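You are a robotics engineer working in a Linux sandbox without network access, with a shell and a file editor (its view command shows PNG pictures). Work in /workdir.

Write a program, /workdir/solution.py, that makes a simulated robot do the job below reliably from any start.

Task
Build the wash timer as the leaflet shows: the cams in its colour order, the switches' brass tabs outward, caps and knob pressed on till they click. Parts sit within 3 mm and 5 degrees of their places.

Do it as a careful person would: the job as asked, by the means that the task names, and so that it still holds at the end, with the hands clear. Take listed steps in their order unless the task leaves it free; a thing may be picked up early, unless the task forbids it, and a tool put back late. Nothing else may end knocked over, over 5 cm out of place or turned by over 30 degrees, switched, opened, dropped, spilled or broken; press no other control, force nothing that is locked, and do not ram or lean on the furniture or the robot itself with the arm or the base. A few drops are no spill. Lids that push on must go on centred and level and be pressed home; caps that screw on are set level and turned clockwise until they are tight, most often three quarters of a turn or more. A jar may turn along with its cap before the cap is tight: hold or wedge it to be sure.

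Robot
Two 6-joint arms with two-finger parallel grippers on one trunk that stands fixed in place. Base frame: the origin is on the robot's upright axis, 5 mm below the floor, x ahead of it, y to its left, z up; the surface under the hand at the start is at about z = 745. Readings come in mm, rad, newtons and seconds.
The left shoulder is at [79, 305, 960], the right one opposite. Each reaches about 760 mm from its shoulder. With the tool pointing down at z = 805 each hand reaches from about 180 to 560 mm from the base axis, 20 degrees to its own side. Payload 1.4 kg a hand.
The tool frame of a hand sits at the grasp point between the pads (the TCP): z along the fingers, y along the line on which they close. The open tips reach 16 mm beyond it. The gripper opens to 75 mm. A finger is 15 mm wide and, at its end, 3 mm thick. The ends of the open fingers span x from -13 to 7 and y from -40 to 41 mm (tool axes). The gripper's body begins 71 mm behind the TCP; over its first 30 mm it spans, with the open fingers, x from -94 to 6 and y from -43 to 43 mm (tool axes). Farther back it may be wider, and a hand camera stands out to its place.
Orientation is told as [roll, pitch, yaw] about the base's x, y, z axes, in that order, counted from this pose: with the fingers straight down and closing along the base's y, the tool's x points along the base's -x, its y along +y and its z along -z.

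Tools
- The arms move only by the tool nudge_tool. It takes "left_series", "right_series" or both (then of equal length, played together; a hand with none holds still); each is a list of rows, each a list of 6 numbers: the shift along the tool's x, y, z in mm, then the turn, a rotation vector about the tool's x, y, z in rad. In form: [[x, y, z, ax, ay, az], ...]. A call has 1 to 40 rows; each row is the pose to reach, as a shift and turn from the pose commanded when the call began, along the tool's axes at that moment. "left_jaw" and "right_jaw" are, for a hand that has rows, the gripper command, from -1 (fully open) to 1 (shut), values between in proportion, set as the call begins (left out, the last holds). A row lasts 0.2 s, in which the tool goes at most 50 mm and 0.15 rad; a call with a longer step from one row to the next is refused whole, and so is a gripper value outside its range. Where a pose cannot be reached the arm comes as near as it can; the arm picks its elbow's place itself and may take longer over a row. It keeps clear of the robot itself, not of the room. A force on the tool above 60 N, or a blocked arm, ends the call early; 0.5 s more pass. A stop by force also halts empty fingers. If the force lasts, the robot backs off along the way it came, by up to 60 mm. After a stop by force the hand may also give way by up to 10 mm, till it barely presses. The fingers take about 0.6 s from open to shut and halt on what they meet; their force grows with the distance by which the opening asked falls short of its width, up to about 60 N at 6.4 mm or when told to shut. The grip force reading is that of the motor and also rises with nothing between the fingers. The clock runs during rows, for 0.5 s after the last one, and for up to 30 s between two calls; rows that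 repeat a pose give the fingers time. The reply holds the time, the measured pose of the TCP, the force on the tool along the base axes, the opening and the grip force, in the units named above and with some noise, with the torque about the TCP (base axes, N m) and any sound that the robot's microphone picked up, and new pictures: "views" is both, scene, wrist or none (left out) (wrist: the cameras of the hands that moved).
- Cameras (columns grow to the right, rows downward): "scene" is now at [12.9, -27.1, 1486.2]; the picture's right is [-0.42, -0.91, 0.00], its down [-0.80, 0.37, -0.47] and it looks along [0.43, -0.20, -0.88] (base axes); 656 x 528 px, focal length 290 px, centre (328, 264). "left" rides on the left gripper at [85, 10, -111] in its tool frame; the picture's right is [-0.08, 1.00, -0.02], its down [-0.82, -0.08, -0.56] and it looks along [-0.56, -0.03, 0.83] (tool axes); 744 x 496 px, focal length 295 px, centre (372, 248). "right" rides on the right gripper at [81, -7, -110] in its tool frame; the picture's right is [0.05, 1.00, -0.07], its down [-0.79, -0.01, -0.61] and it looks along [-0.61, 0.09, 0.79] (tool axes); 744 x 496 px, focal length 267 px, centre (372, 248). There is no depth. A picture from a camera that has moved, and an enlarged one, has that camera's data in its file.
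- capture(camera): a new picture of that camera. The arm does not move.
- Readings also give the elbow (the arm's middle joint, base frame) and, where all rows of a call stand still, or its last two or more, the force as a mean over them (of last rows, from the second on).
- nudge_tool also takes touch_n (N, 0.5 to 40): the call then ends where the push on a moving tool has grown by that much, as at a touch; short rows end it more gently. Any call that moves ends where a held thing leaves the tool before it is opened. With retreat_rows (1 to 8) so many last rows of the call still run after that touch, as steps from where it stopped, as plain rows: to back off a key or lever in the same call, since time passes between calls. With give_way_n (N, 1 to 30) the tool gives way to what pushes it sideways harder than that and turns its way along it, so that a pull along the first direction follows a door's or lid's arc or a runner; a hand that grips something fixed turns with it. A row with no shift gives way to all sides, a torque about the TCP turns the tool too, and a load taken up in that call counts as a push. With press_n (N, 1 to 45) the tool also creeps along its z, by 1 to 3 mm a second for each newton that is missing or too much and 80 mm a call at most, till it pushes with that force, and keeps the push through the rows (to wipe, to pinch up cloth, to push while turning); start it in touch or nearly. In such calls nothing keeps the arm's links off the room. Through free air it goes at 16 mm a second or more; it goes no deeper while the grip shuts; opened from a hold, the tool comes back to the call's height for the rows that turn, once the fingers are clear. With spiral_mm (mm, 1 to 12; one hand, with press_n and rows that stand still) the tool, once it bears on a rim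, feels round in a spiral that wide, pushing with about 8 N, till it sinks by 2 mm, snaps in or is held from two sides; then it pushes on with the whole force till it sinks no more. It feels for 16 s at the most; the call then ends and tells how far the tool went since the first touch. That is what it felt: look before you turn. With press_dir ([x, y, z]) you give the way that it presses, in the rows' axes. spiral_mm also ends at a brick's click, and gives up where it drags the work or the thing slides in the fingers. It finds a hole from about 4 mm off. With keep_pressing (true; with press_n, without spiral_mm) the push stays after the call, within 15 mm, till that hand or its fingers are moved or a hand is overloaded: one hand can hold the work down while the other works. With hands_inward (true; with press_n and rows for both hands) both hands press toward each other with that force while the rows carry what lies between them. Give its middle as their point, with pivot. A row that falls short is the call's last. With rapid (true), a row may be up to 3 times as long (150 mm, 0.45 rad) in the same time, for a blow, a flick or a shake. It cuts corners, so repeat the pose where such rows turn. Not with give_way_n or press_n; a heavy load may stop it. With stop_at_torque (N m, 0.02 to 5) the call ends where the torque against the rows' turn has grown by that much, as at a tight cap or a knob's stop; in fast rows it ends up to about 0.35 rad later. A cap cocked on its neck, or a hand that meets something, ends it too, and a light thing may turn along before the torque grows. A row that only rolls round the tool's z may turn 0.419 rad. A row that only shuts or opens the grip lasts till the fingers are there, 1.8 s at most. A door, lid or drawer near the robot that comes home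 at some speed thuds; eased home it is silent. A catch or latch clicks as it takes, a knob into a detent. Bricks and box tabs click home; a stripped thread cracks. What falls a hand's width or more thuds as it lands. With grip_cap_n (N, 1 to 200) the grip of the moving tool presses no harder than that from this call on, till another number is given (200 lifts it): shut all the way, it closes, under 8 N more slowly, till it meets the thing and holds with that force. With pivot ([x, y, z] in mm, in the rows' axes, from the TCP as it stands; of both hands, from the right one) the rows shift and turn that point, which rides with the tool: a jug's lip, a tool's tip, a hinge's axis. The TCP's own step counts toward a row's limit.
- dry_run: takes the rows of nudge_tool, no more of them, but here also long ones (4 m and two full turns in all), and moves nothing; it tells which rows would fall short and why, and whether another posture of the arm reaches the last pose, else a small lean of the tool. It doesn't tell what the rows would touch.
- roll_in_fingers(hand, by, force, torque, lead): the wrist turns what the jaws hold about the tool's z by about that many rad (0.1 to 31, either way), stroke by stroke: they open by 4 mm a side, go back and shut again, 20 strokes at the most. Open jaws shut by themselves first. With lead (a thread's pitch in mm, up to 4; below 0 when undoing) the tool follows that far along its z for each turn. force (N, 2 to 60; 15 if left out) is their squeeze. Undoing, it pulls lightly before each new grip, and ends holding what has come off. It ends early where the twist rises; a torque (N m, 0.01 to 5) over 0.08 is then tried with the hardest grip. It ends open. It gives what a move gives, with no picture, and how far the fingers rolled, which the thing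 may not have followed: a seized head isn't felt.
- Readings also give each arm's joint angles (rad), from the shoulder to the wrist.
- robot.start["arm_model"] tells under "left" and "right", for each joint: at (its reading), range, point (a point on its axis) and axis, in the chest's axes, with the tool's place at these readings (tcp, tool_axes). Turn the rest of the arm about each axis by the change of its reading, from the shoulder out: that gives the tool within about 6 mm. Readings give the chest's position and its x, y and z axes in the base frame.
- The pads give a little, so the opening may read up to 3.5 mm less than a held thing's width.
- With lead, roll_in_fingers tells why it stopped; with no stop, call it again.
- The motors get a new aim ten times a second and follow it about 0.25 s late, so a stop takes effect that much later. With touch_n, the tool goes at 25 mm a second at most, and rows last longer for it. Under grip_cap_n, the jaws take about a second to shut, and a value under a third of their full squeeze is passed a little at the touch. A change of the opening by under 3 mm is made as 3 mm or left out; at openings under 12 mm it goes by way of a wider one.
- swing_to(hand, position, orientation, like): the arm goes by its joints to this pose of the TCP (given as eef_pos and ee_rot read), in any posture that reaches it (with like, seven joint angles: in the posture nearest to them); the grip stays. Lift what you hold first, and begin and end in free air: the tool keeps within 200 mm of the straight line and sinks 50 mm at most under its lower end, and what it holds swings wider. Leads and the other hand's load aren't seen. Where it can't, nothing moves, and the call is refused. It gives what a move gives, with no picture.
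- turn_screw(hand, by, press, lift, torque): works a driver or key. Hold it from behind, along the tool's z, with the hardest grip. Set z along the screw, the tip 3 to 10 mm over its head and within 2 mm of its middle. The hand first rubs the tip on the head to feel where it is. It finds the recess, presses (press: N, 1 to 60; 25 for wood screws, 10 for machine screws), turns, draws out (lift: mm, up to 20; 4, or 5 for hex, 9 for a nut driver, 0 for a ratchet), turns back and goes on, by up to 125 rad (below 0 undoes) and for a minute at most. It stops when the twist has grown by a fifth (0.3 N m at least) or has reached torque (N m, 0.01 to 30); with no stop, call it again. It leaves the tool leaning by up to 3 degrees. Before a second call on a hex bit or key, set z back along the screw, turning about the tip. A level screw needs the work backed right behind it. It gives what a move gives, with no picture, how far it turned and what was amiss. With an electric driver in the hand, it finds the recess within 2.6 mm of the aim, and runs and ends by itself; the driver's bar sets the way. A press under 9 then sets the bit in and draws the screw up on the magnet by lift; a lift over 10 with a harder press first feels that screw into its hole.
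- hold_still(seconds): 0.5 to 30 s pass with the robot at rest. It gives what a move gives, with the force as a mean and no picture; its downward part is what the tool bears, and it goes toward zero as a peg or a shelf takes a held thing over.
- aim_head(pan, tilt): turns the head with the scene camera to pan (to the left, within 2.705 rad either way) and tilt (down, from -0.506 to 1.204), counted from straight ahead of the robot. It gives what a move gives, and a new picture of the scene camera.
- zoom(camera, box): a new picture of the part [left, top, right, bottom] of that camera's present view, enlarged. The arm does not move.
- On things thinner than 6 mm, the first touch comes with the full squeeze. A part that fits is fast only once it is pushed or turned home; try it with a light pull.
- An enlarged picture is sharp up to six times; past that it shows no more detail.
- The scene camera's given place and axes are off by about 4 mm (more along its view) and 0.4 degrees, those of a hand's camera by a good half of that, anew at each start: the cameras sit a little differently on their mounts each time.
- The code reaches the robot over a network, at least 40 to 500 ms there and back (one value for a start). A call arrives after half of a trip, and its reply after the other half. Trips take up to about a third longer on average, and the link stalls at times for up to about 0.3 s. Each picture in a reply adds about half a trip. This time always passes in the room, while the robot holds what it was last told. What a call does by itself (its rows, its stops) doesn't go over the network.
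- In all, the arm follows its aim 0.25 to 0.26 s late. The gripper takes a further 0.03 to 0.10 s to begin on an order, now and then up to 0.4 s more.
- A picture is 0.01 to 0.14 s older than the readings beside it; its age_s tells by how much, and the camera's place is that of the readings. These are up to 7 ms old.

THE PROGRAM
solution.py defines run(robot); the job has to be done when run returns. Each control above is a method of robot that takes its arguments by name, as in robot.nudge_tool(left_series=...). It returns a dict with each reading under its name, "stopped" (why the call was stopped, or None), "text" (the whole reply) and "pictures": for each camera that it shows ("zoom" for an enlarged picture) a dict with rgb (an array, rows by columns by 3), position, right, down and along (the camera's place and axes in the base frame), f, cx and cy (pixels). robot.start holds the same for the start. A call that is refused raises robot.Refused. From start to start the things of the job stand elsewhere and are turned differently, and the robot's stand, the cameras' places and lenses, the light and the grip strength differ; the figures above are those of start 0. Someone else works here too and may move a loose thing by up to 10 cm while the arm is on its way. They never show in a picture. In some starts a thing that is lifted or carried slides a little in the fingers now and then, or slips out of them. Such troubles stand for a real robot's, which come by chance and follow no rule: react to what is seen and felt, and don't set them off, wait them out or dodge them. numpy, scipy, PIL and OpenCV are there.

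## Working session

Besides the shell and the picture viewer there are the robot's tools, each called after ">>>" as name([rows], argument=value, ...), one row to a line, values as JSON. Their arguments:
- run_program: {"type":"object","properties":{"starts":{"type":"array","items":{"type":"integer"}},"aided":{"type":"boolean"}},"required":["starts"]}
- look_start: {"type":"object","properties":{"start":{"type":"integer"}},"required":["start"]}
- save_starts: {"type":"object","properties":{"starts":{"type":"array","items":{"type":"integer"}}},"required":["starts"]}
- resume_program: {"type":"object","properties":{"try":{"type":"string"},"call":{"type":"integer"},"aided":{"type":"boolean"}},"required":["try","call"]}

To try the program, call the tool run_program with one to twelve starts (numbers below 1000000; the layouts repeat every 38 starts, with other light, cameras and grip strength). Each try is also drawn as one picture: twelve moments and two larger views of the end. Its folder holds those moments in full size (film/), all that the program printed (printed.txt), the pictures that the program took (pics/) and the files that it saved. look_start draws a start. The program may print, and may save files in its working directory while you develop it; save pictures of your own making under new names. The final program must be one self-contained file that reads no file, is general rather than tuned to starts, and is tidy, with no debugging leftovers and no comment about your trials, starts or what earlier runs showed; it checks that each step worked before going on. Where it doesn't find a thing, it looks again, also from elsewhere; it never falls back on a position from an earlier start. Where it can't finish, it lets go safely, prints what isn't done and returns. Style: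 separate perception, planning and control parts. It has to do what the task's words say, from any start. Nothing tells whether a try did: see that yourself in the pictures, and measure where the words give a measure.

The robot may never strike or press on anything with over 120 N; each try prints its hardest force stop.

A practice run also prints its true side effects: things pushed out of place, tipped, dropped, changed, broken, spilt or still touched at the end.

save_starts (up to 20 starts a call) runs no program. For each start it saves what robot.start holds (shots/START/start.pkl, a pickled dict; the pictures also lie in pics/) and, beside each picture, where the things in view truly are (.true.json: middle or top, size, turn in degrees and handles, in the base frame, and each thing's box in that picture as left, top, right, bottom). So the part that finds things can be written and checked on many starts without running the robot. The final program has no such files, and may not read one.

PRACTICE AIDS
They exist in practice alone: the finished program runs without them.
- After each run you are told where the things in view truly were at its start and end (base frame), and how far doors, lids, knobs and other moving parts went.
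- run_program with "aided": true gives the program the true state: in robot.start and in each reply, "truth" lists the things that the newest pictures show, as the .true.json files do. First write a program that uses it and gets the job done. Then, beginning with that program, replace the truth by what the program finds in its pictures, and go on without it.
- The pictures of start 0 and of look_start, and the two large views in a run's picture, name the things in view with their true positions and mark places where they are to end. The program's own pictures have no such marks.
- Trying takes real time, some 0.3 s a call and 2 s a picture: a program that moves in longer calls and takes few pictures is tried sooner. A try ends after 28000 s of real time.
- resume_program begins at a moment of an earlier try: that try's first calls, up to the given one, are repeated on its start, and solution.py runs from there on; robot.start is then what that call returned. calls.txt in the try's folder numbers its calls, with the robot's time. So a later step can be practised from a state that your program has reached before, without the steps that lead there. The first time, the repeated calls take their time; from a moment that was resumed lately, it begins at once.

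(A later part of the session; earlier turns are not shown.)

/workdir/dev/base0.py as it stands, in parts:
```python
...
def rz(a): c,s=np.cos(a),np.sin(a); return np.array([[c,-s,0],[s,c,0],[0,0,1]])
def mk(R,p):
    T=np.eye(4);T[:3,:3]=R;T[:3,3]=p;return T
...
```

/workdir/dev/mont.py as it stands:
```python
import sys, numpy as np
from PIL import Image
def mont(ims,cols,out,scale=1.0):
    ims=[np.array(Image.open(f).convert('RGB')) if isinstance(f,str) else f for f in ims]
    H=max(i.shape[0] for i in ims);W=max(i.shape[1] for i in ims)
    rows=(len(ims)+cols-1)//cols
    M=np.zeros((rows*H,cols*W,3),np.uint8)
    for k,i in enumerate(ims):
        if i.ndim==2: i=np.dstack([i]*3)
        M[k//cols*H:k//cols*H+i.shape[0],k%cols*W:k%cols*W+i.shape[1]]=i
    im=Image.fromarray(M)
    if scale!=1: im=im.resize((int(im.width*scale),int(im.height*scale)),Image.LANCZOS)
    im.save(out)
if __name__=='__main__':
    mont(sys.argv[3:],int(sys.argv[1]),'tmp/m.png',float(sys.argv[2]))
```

>>> run_program(starts=[1,2,3,4,5,8], aided=true)

```text
start 1: the program ran to its end; ended at 5 s after 6 calls; force stops 0; side effects: none; picture: runs/004_start1/film.png
truly, at the start (base frame, mm): timer gearbox middle [401.0, -236.0, 808.0], turned -12.0 degrees; ratchet wheel middle [439.0, -83.0, 754.0], turned -43.0 degrees; red cam middle [445.0, -4.0, 754.0], turned 62.0 degrees; switch block middle [189.0, -617.0, 750.0], turned -22.0 degrees; white cam middle [361.0, -70.0, 754.0], turned -151.0 degrees; switch block middle [305.0, -602.0, 754.0], turned -42.0 degrees; blue cam middle [290.0, 9.0, 750.0], turned 15.0 degrees; switch block middle [309.0, -504.0, 754.0], turned -74.0 degrees; yellow cam middle [567.0, -19.0, 754.0], turned -115.0 degrees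; switch block middle [362.0, -545.0, 754.0], turned 33.0 degrees; green cam middle [451.0, 175.0, 750.0], turned -74.0 degrees; switch block middle [204.0, -488.0, 750.0], turned 147.0 degrees; orange cam middle [507.0, 17.0, 754.0], turned 131.0 degrees; switch block middle [376.0, -610.0, 754.0], turned -56.0 degrees; pillar middle [439.0, -485.0, 779.0], turned 171.0 degrees; pillar middle [358.0, -478.0, 779.0], turned -83.0 degrees
truly, at the end (base frame, mm): timer gearbox middle [401.0, -236.0, 808.0], turned -12.0 degrees; ratchet wheel middle [439.0, -83.0, 754.0], turned -43.0 degrees; red cam middle [445.0, -4.0, 754.0], turned 62.0 degrees; switch block middle [189.0, -617.0, 750.0], turned -22.0 degrees; white cam middle [361.0, -70.0, 754.0], turned -151.0 degrees; switch block middle [305.0, -602.0, 754.0], turned -42.0 degrees; blue cam middle [290.0, 9.0, 750.0], turned 15.0 degrees; switch block middle [309.0, -504.0, 754.0], turned -74.0 degrees; yellow cam middle [567.0, -19.0, 754.0], turned -115.0 degrees; switch block middle [362.0, -545.0, 754.0], turned 33.0 degrees; green cam middle [451.0, 175.0, 750.0], turned -74.0 degrees; switch block middle [204.0, -488.0, 750.0], turned 147.0 degrees; orange cam middle [507.0, 17.0, 754.0], turned 131.0 degrees; switch block middle [376.0, -610.0, 754.0], turned -56.0 degrees; pillar middle [439.0, -485.0, 779.0], turned 171.0 degrees; pillar middle [358.0, -478.0, 779.0], turned -83.0 degrees
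16

start 2: the program ran to its end; ended at 9 s after 6 calls; force stops 0; side effects: none; picture: runs/004_start2/film.png
truly, at the start (base frame, mm): timer gearbox middle [379.0, -160.0, 799.0], turned -13.0 degrees; ratchet wheel middle [383.0, 107.0, 745.0], turned -29.0 degrees; red cam middle [287.0, 140.0, 741.0], turned -72.0 degrees; switch block middle [288.0, -478.0, 741.0], turned 20.0 degrees; white cam middle [556.0, 151.0, 745.0], turned 166.0 degrees; switch block middle [294.0, -343.0, 741.0], turned 58.0 degrees; blue cam middle [502.0, 330.0, 741.0], turned 36.0 degrees; switch block middle [462.0, -340.0, 745.0], turned -81.0 degrees; yellow cam middle [368.0, 241.0, 745.0], turned -51.0 degrees; switch block middle [396.0, -367.0, 745.0], turned 4.0 degrees; green cam middle [577.0, 251.0, 745.0], turned 153.0 degrees; switch block middle [447.0, -393.0, 745.0], turned 106.0 degrees; orange cam middle [408.0, 332.0, 741.0], turned 101.0 degrees; switch block middle [424.0, -470.0, 745.0], turned -160.0 degrees; pillar middle [502.0, -317.0, 770.0], turned 50.0 degrees; pillar middle [420.0, -303.0, 770.0], turned 80.0 degrees
truly, at the end (base frame, mm): timer gearbox middle [379.0, -160.0, 799.0], turned -13.0 degrees; ratchet wheel middle [383.0, 107.0, 745.0], turned -29.0 degrees; red cam middle [287.0, 140.0, 741.0], turned -72.0 degrees; switch block middle [288.0, -478.0, 741.0], turned 20.0 degrees; white cam middle [556.0, 151.0, 745.0], turned 166.0 degrees; switch block middle [294.0, -343.0, 741.0], turned 58.0 degrees; blue cam middle [502.0, 330.0, 741.0], turned 36.0 degrees; switch block middle [462.0, -340.0, 745.0], turned -81.0 degrees; yellow cam middle [368.0, 241.0, 745.0], turned -51.0 degrees; switch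 block middle [396.0, -367.0, 745.0], turned 4.0 degrees; green cam middle [577.0, 251.0, 745.0], turned 153.0 degrees; switch block middle [447.0, -393.0, 745.0], turned 106.0 degrees; orange cam middle [408.0, 332.0, 741.0], turned 101.0 degrees; switch block middle [424.0, -470.0, 745.0], turned -160.0 degrees; pillar middle [502.0, -317.0, 770.0], turned 50.0 degrees; pillar middle [420.0, -303.0, 770.0], turned 80.0 degrees
16

start 3: the program ran to its end; ended at 9 s after 6 calls; force stops 0; side effects: none; picture: runs/004_start3/film.png
truly, at the start (base frame, mm): timer gearbox middle [408.0, -123.0, 796.0], turned 104.0 degrees; ratchet wheel middle [474.0, 49.0, 742.0], turned 96.0 degrees; red cam middle [550.0, 156.0, 742.0], turned -58.0 degrees; switch block middle [386.0, -540.0, 738.0], turned 44.0 degrees; white cam middle [281.0, 143.0, 738.0], turned 59.0 degrees; switch block middle [463.0, -478.0, 742.0], turned -134.0 degrees; blue cam middle [338.0, 297.0, 738.0], turned -51.0 degrees; switch block middle [521.0, -388.0, 742.0], turned 148.0 degrees; yellow cam middle [368.0, 64.0, 742.0], turned 44.0 degrees; switch block middle [367.0, -439.0, 738.0], turned -151.0 degrees; green cam middle [265.0, 275.0, 738.0], turned 114.0 degrees; switch block middle [546.0, -447.0, 742.0], turned 100.0 degrees; orange cam middle [428.0, 136.0, 742.0], turned -153.0 degrees; switch block middle [536.0, -513.0, 742.0], turned -85.0 degrees; pillar middle [551.0, -311.0, 767.0], turned -1.0 degrees; pillar middle [484.0, -311.0, 767.0], turned -40.0 degrees
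truly, at the end (base frame, mm): timer gearbox middle [408.0, -123.0, 796.0], turned 104.0 degrees; ratchet wheel middle [474.0, 49.0, 742.0], turned 96.0 degrees; red cam middle [550.0, 156.0, 742.0], turned -58.0 degrees; switch block middle [386.0, -540.0, 738.0], turned 44.0 degrees; white cam middle [281.0, 143.0, 738.0], turned 59.0 degrees; switch block middle [463.0, -478.0, 742.0], turned -134.0 degrees; blue cam middle [338.0, 297.0, 738.0], turned -51.0 degrees; switch block middle [521.0, -388.0, 742.0], turned 148.0 degrees; yellow cam middle [368.0, 64.0, 742.0], turned 44.0 degrees; switch block middle [367.0, -439.0, 738.0], turned -151.0 degrees; green cam middle [265.0, 275.0, 738.0], turned 114.0 degrees; switch block middle [546.0, -447.0, 742.0], turned 100.0 degrees; orange cam middle [428.0, 136.0, 742.0], turned -153.0 degrees; switch block middle [536.0, -513.0, 742.0], turned -85.0 degrees; pillar middle [551.0, -311.0, 767.0], turned -1.0 degrees; pillar middle [484.0, -311.0, 767.0], turned -40.0 degrees
16

start 4: the program ran to its end; ended at 7 s after 6 calls; force stops 0; side effects: none; picture: runs/004_start4/film.png
truly, at the start (base frame, mm): timer gearbox middle [520.0, -23.0, 800.0], turned -62.0 degrees; ratchet wheel middle [566.0, 187.0, 746.0], turned -176.0 degrees; red cam middle [606.0, 274.0, 746.0], turned 32.0 degrees; switch block middle [383.0, -274.0, 746.0], turned -44.0 degrees; white cam middle [679.0, 181.0, 746.0], turned -31.0 degrees; switch block middle [305.0, -229.0, 742.0], turned 3.0 degrees; blue cam middle [713.0, 302.0, 746.0], turned -149.0 degrees; switch block middle [352.0, -384.0, 746.0], turned -45.0 degrees; yellow cam middle [508.0, 205.0, 746.0], turned 90.0 degrees;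 switch block middle [466.0, -287.0, 746.0], turned -115.0 degrees; green cam middle [423.0, 271.0, 742.0], turned -94.0 degrees; switch block middle [433.0, -332.0, 746.0], turned -153.0 degrees; orange cam middle [575.0, 369.0, 746.0], turned -54.0 degrees; switch block middle [422.0, -408.0, 746.0], turned -156.0 degrees; pillar middle [445.0, -204.0, 771.0], turned -159.0 degrees; bridge plate middle [565.0, -318.0, 746.0], turned 77.0 degrees
truly, at the end (base frame, mm): timer gearbox middle [520.0, -23.0, 800.0], turned -62.0 degrees; ratchet wheel middle [566.0, 187.0, 746.0], turned -176.0 degrees; red cam middle [606.0, 274.0, 746.0], turned 32.0 degrees; switch block middle [383.0, -274.0, 746.0], turned -44.0 degrees; white cam middle [679.0, 181.0, 746.0], turned -31.0 degrees; switch block middle [305.0, -229.0, 742.0], turned 3.0 degrees; blue cam middle [713.0, 302.0, 746.0], turned -149.0 degrees; switch block middle [352.0, -384.0, 746.0], turned -45.0 degrees; yellow cam middle [508.0, 205.0, 746.0], turned 90.0 degrees; switch block middle [466.0, -287.0, 746.0], turned -115.0 degrees; green cam middle [423.0, 271.0, 742.0], turned -94.0 degrees; switch block middle [433.0, -332.0, 746.0], turned -153.0 degrees; orange cam middle [575.0, 369.0, 746.0], turned -54.0 degrees; switch block middle [422.0, -408.0, 746.0], turned -156.0 degrees; pillar middle [532.0, -208.0, 771.0], turned 140.0 degrees; pillar middle [445.0, -204.0, 771.0], turned -159.0 degrees
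16

start 5: the program ran to its end; ended at 6 s after 6 calls; force stops 0; side effects: none; picture: runs/004_start5/film.png
truly, at the start (base frame, mm): timer gearbox middle [538.0, -38.0, 804.0], turned -77.0 degrees; ratchet wheel middle [398.0, 250.0, 750.0], turned -55.0 degrees; red cam middle [306.0, 230.0, 746.0], turned -32.0 degrees; switch block middle [506.0, -300.0, 750.0], turned 108.0 degrees; white cam middle [395.0, 376.0, 746.0], turned -147.0 degrees; switch block middle [545.0, -359.0, 750.0], turned -29.0 degrees; blue cam middle [544.0, 327.0, 750.0], turned -9.0 degrees; switch block middle [442.0, -416.0, 746.0], turned 177.0 degrees; yellow cam middle [406.0, 154.0, 750.0], turned -174.0 degrees; switch block middle [433.0, -336.0, 746.0], turned 159.0 degrees; green cam middle [476.0, 235.0, 750.0], turned 124.0 degrees; switch block middle [682.0, -368.0, 750.0], turned -177.0 degrees; orange cam middle [473.0, 150.0, 750.0], turned 37.0 degrees; switch block middle [579.0, -281.0, 750.0], turned 163.0 degrees; pillar middle [626.0, -238.0, 775.0], turned -50.0 degrees; pillar middle [577.0, -225.0, 775.0], turned -111.0 degrees
truly, at the end (base frame, mm): timer gearbox middle [538.0, -38.0, 804.0], turned -77.0 degrees; ratchet wheel middle [398.0, 250.0, 750.0], turned -55.0 degrees; red cam middle [306.0, 230.0, 746.0], turned -32.0 degrees; switch block middle [506.0, -300.0, 750.0], turned 108.0 degrees; white cam middle [395.0, 376.0, 746.0], turned -147.0 degrees; switch block middle [545.0, -359.0, 750.0], turned -29.0 degrees; blue cam middle [544.0, 327.0, 750.0], turned -9.0 degrees; switch block middle [442.0, -416.0, 746.0], turned 177.0 degrees; yellow cam middle [406.0, 154.0, 750.0], turned -174.0 degrees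; switch block middle [433.0, -336.0, 746.0], turned 159.0 degrees; green cam middle [476.0, 235.0, 750.0], turned 124.0 degrees; switch block middle [682.0, -368.0, 750.0], turned -177.0 degrees; orange cam middle [473.0, 150.0, 750.0], turned 37.0 degrees; switch block middle [579.0, -281.0, 750.0], turned 163.0 degrees; pillar middle [626.0, -238.0, 775.0], turned -50.0 degrees; pillar middle [577.0, -225.0, 775.0], turned -111.0 degrees
16

start 8: the program ran to its end; ended at 7 s after 6 calls; force stops 0; side effects: none; picture: runs/004_start8/film.png
truly, at the start (base frame, mm): timer gearbox middle [555.0, -96.0, 807.0], turned -18.0 degrees; ratchet wheel middle [568.0, 125.0, 753.0], turned 106.0 degrees; switch block middle [481.0, -360.0, 753.0], turned -141.0 degrees; white cam middle [477.0, 127.0, 753.0], turned 50.0 degrees; switch block middle [471.0, -479.0, 753.0], turned -172.0 degrees; blue cam middle [487.0, 296.0, 753.0], turned -163.0 degrees; switch block middle [395.0, -339.0, 749.0], turned 71.0 degrees; yellow cam middle [566.0, 192.0, 753.0], turned -161.0 degrees; switch block middle [546.0, -356.0, 753.0], turned -116.0 degrees; green cam middle [666.0, 281.0, 753.0], turned -9.0 degrees; switch block middle [543.0, -426.0, 753.0], turned -150.0 degrees; orange cam middle [556.0, 363.0, 749.0], turned -87.0 degrees; switch block middle [390.0, -471.0, 749.0], turned -65.0 degrees; pillar middle [561.0, -282.0, 778.0], turned 123.0 degrees; pillar middle [521.0, -309.0, 778.0], turned -41.0 degrees; bridge plate middle [666.0, -378.0, 753.0], turned 95.0 degrees
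truly, at the end (base frame, mm): timer gearbox middle [555.0, -96.0, 807.0], turned -18.0 degrees; ratchet wheel middle [568.0, 125.0, 753.0], turned 106.0 degrees; red cam middle [590.0, 271.0, 753.0], turned -87.0 degrees; switch block middle [481.0, -360.0, 753.0], turned -141.0 degrees; white cam middle [477.0, 127.0, 753.0], turned 50.0 degrees; switch block middle [471.0, -479.0, 753.0], turned -172.0 degrees; blue cam middle [487.0, 296.0, 753.0], turned -163.0 degrees; switch block middle [395.0, -339.0, 749.0], turned 71.0 degrees; yellow cam middle [566.0, 192.0, 753.0], turned -161.0 degrees; switch block middle [546.0, -356.0, 753.0], turned -116.0 degrees; green cam middle [666.0, 281.0, 753.0], turned -9.0 degrees; switch block middle [543.0, -426.0, 753.0], turned -150.0 degrees; orange cam middle [556.0, 363.0, 749.0], turned -87.0 degrees; switch block middle [390.0, -471.0, 749.0], turned -65.0 degrees; pillar middle [561.0, -282.0, 778.0], turned 123.0 degrees; pillar middle [521.0, -309.0, 778.0], turned -41.0 degrees
16
```

```bash
cd /workdir; ls runs; ls runs/*start1/pics; stat -c '%y %n' runs/*/printed.txt
```

```text
002_start0
003_start0
004_start1
004_start2
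004_start3
004_start4
004_start5
004_start8
000_left.json
000_left.png
000_right.json
000_right.png
000_scene.json
000_scene.png
002_scene.json
002_scene.png
003_zoom.json
003_zoom.png
004_zoom.json
004_zoom.png
005_zoom.json
005_zoom.png
006_zoom.json
006_zoom.png
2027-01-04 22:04:55.464428946 +0000 runs/002_start0/printed.txt
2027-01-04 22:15:27.910731844 +0000 runs/003_start0/printed.txt
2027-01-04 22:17:42.338736758 +0000 runs/004_start1/printed.txt
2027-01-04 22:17:47.974736964 +0000 runs/004_start2/printed.txt
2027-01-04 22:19:00.750739624 +0000 runs/004_start3/printed.txt
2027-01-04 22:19:04.534739762 +0000 runs/004_start4/printed.txt
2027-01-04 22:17:46.638736915 +0000 runs/004_start5/printed.txt
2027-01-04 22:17:46.682736916 +0000 runs/004_start8/printed.txt
```

```bash
cd /workdir && python3 dev/mont.py 3 1 runs/004_start*/pics/003_zoom.png && cp tmp/m.png tmp/m1.png; python3 dev/mont.py 3 1 runs/004_start*/pics/005_zoom.png && cp tmp/m.png tmp/m2.png;  python3 dev/mont.py 3 1 runs/004_start*/pics/006_zoom.png && cp tmp/m.png tmp/m3.png; python3 dev/mont.py 3 0.8 runs/004_start{1,4,8}/pics/002_scene.png runs/004_start{1,4,8}/pics/004_zoom.png
```

```text
Traceback (most recent call last):
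  File "/workdir/dev/mont.py", line 15, in <module>
    mont(sys.argv[3:],int(sys.argv[1]),'tmp/m.png',float(sys.argv[2]))
    ~~~~^^^^^^^^^^^^^^^^^^^^^^^^^^^^^^^^^^^^^^^^^^^^^^^^^^^^^^^^^^^^^^
  File "/workdir/dev/mont.py", line 4, in mont
    ims=[np.array(Image.open(f).convert('RGB')) if isinstance(f,str) else f for f in ims]
                  ~~~~~~~~~~^^^
FileNotFoundError: [Errno 2] No such file or directory: 'runs/004_start4/pics/002_scene.png'
```

View /workdir/tmp/m1.png

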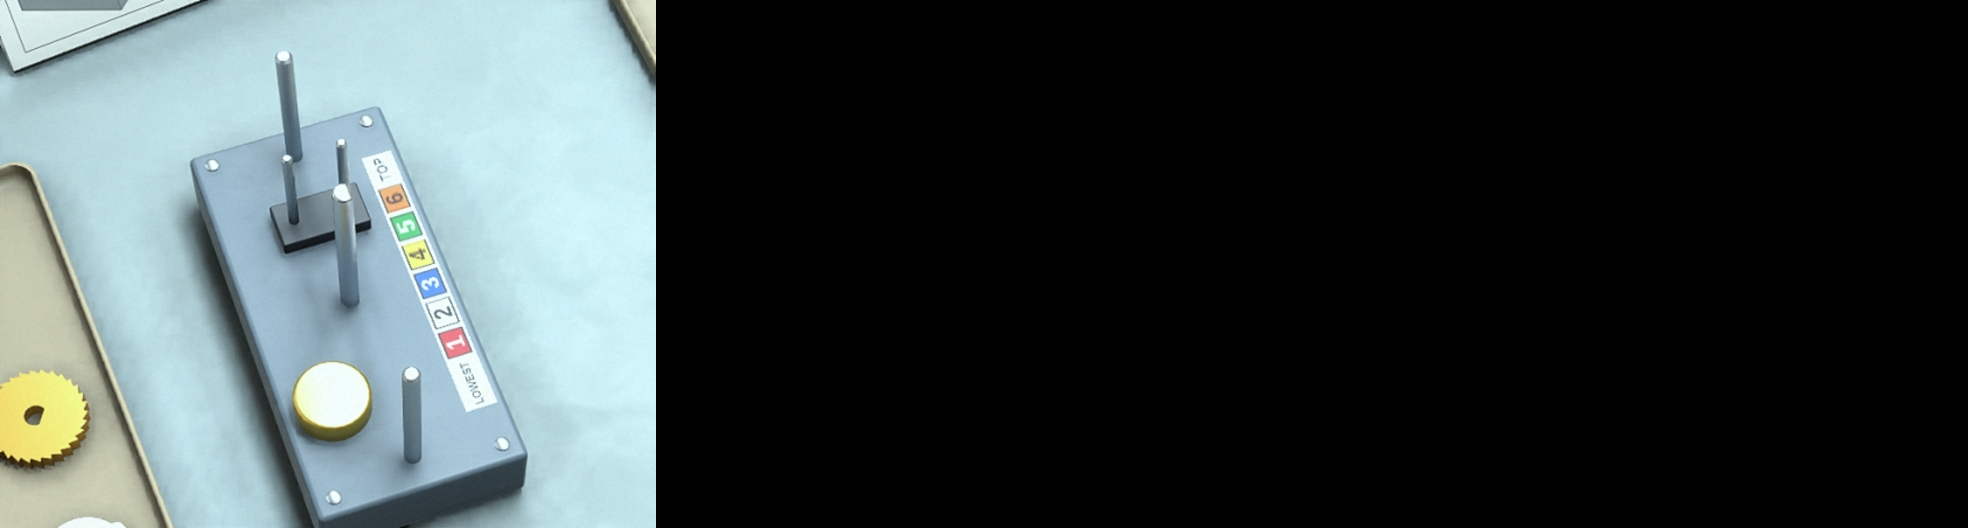

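View /workdir/tmp/m2.png

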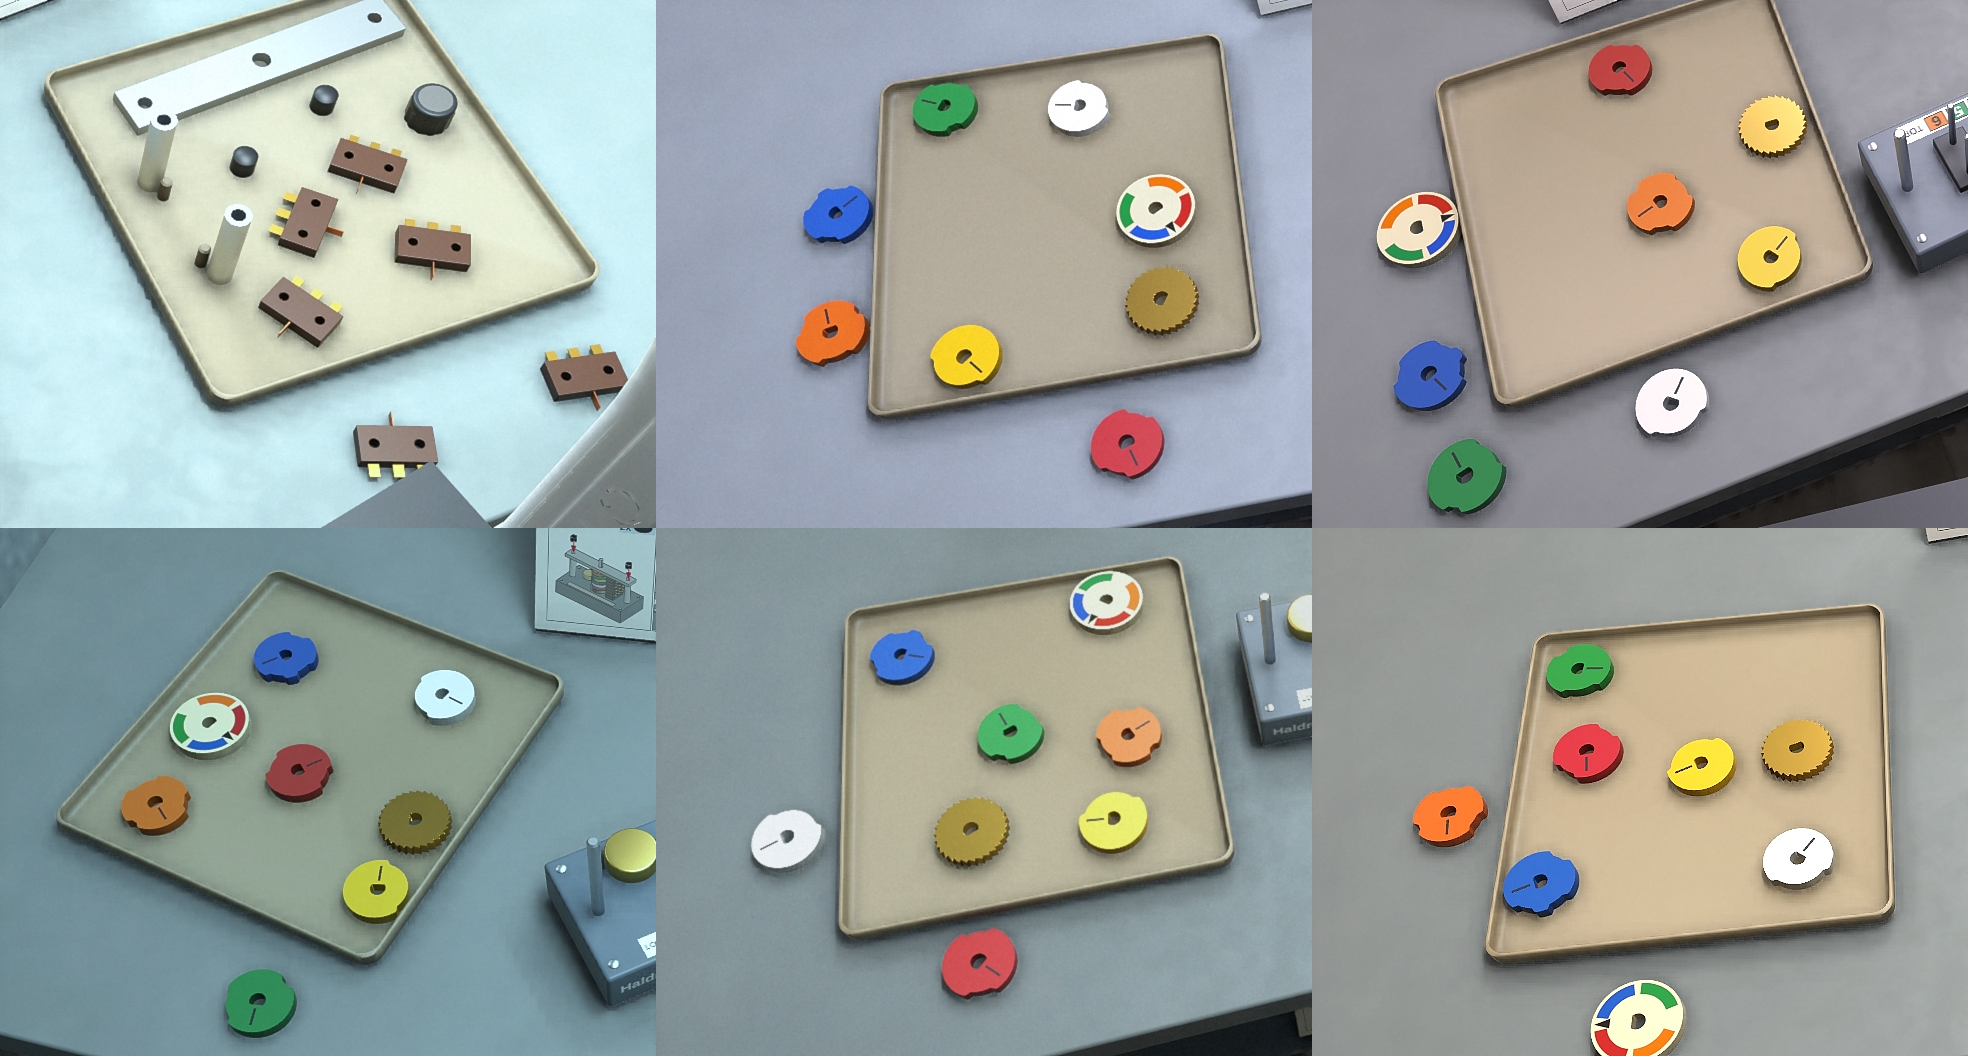

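View /workdir/tmp/m3.png

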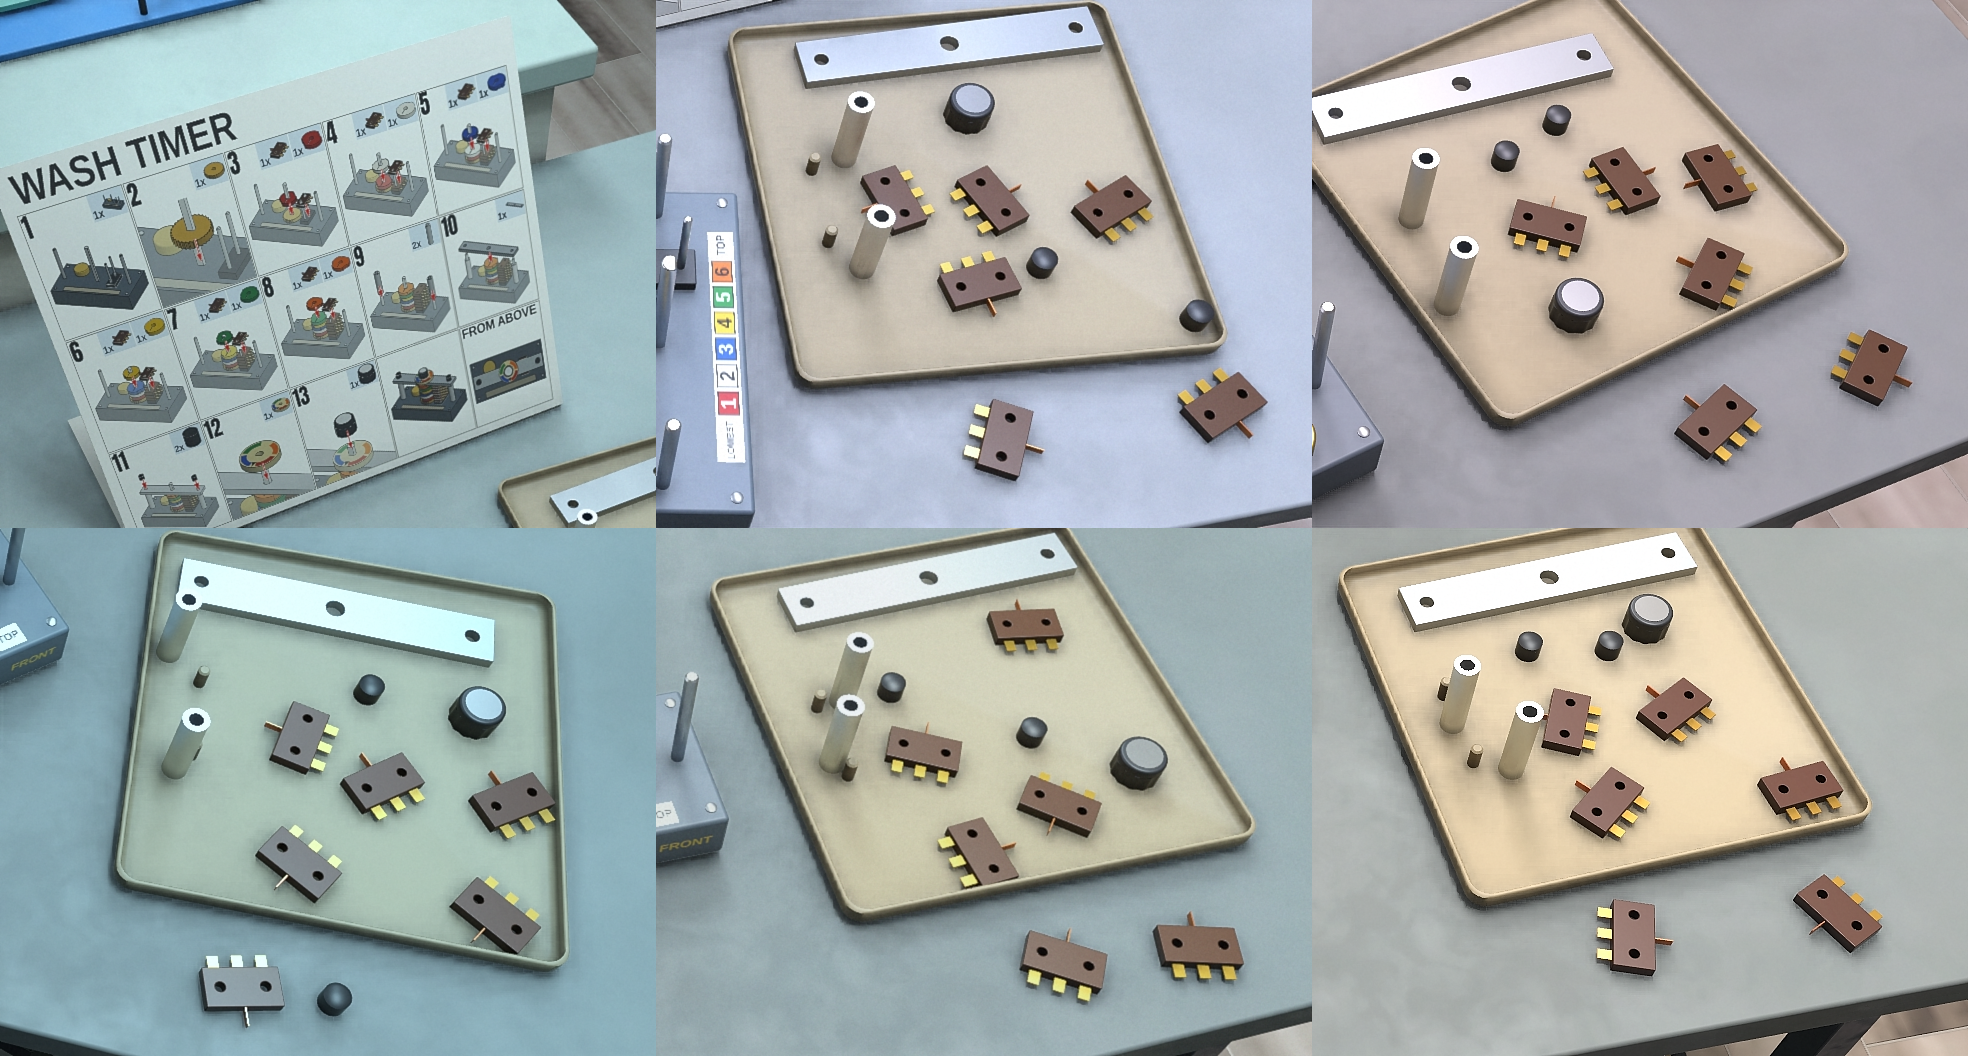

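View /workdir/tmp/m.png

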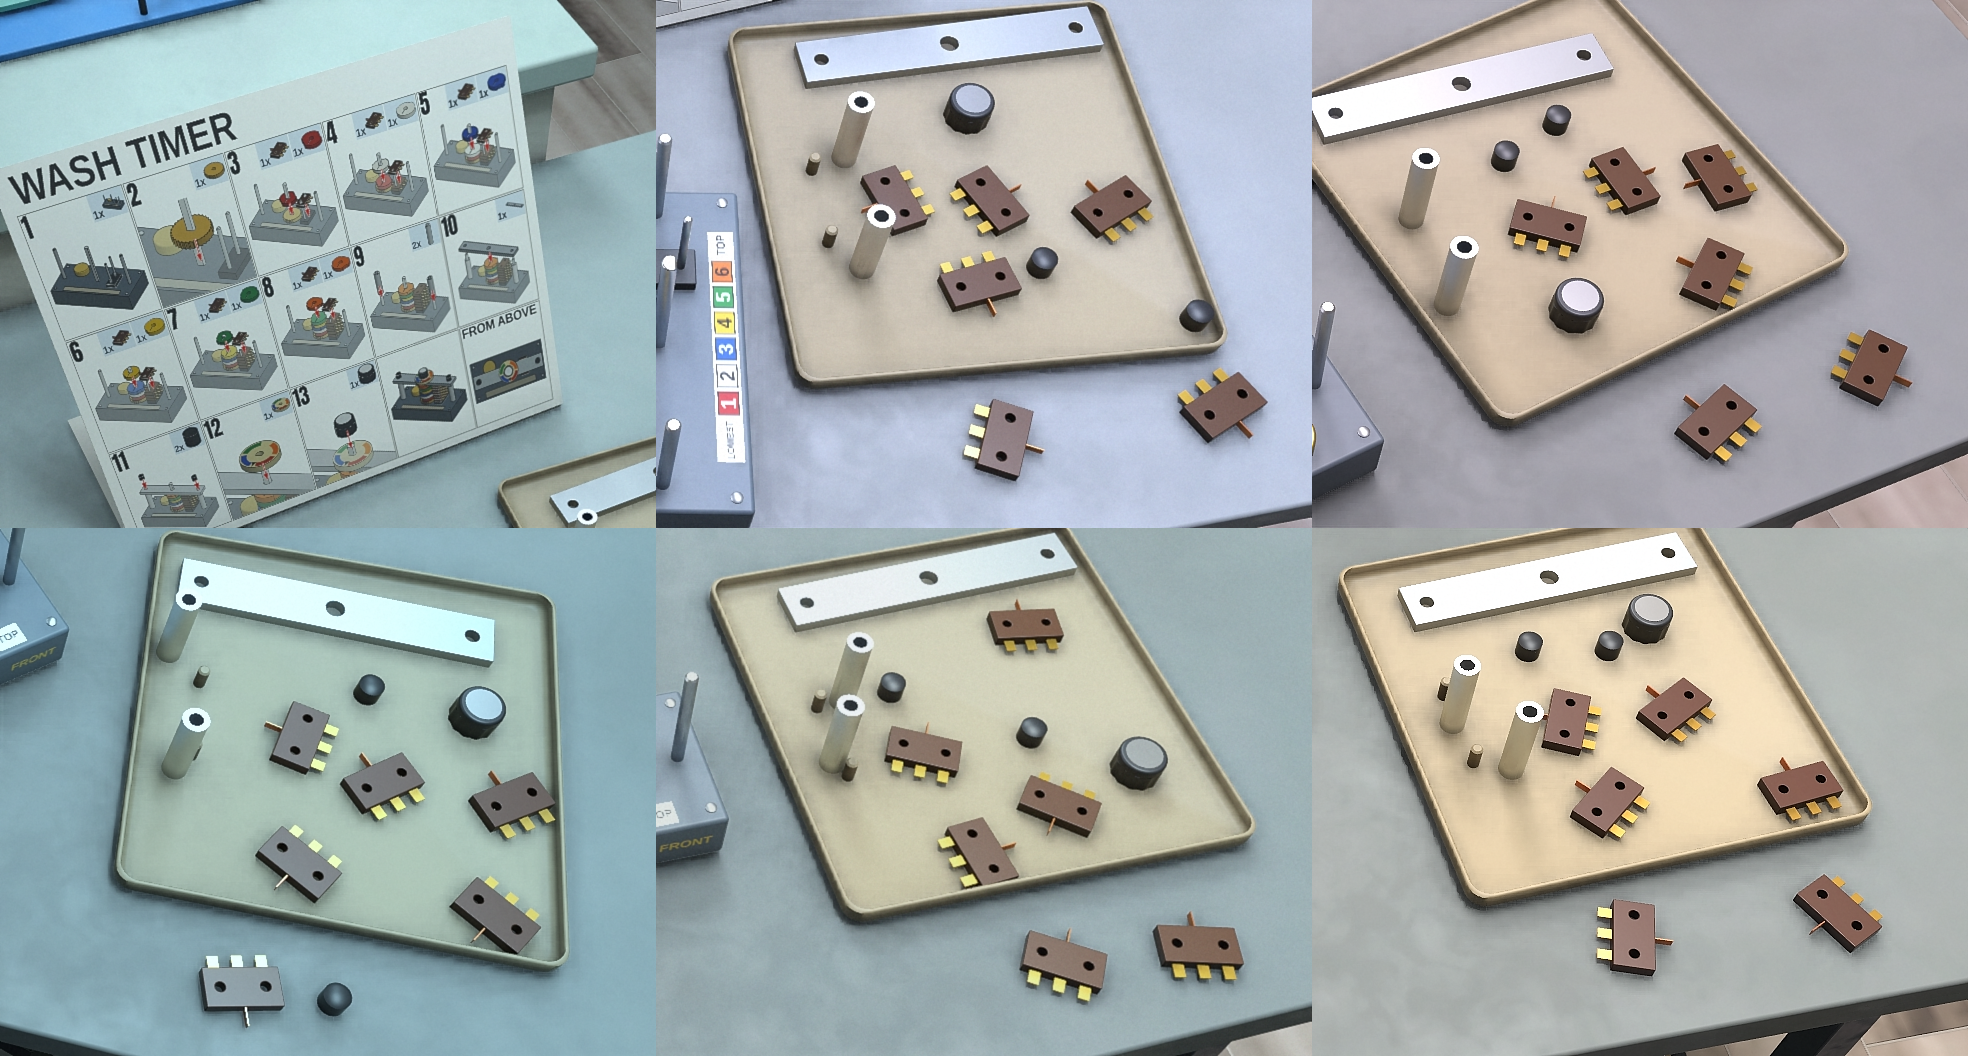

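```bash
cd /workdir
cat > dev/ld.py <<'EOF'
import pickle, glob, json, numpy as np, os
from PIL import Image
def load(run):
    L=pickle.load(open(f'{run}/log.pkl','rb'))
    files=[f for f in glob.glob(f'{run}/pics/*.png') if not os.path.basename(f).startswith('000_')]
    files.sort(key=lambda f:(int(os.path.basename(f).split('_')[0]),f))
    k=0;P=[]
    for e in L:
        for c,p in e['reply'].get('pictures',{}).items():
            p['file']=files[k];k+=1;p['cam']=e['args'].get('camera',c);p['zoom']=c=='zoom';p['e']=e;P.append(p)
    return L,P
def rgb(p): return np.array(Image.open(p['file']).convert('RGB'))
def proj(p,X):
    d=np.asarray(X,float)-p['position'];z=d@p['along']
    return np.stack([p['cx']+p['f']*(d@p['right'])/z,p['cy']+p['f']*(d@p['down'])/z],-1)
EOF
cat > dev/g0.py <<'EOF'
import sys; sys.path.insert(0,'dev')
from ld import *; from base0 import *; import cv2; from mont import mont
ims=[]
for s in (1,5):
    L,P=load(f'runs/004_start{s}');g=[t for t in P[0]['e']['reply']['truth'] if 'gear' in t['name']][0]
    p=P[1];I=rgb(p);G=mk(rz(np.radians(g['yaw'])),[*g['centre'][:2],g['foot_top_z'][0]])
    for mode in (0,1):
        S=4
        if mode==0:
            x,y=np.meshgrid(np.arange(-120,120,1/S),np.arange(65,-65,-1/S));X=np.stack([x,y,x*0+36],-1)
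        else:
            x,y=np.meshgrid(np.arange(-120,120,1/S),np.arange(130,0,-1/S));X=np.stack([x,x*0,y],-1) if s==5 else np.stack([x*0,x,y],-1)
        u=proj(p,X@G[:3,:3].T+G[:3,3]).astype(np.float32)-.5
        J=cv2.remap(I,u[...,0],u[...,1],cv2.INTER_CUBIC)
        J[::40,::4]=[255,0,0];J[::4,::40]=[255,0,0];ims.append(J)
mont(ims,2,'tmp/m.png')
EOF
python3 dev/g0.py
```

```text
(no output)
```

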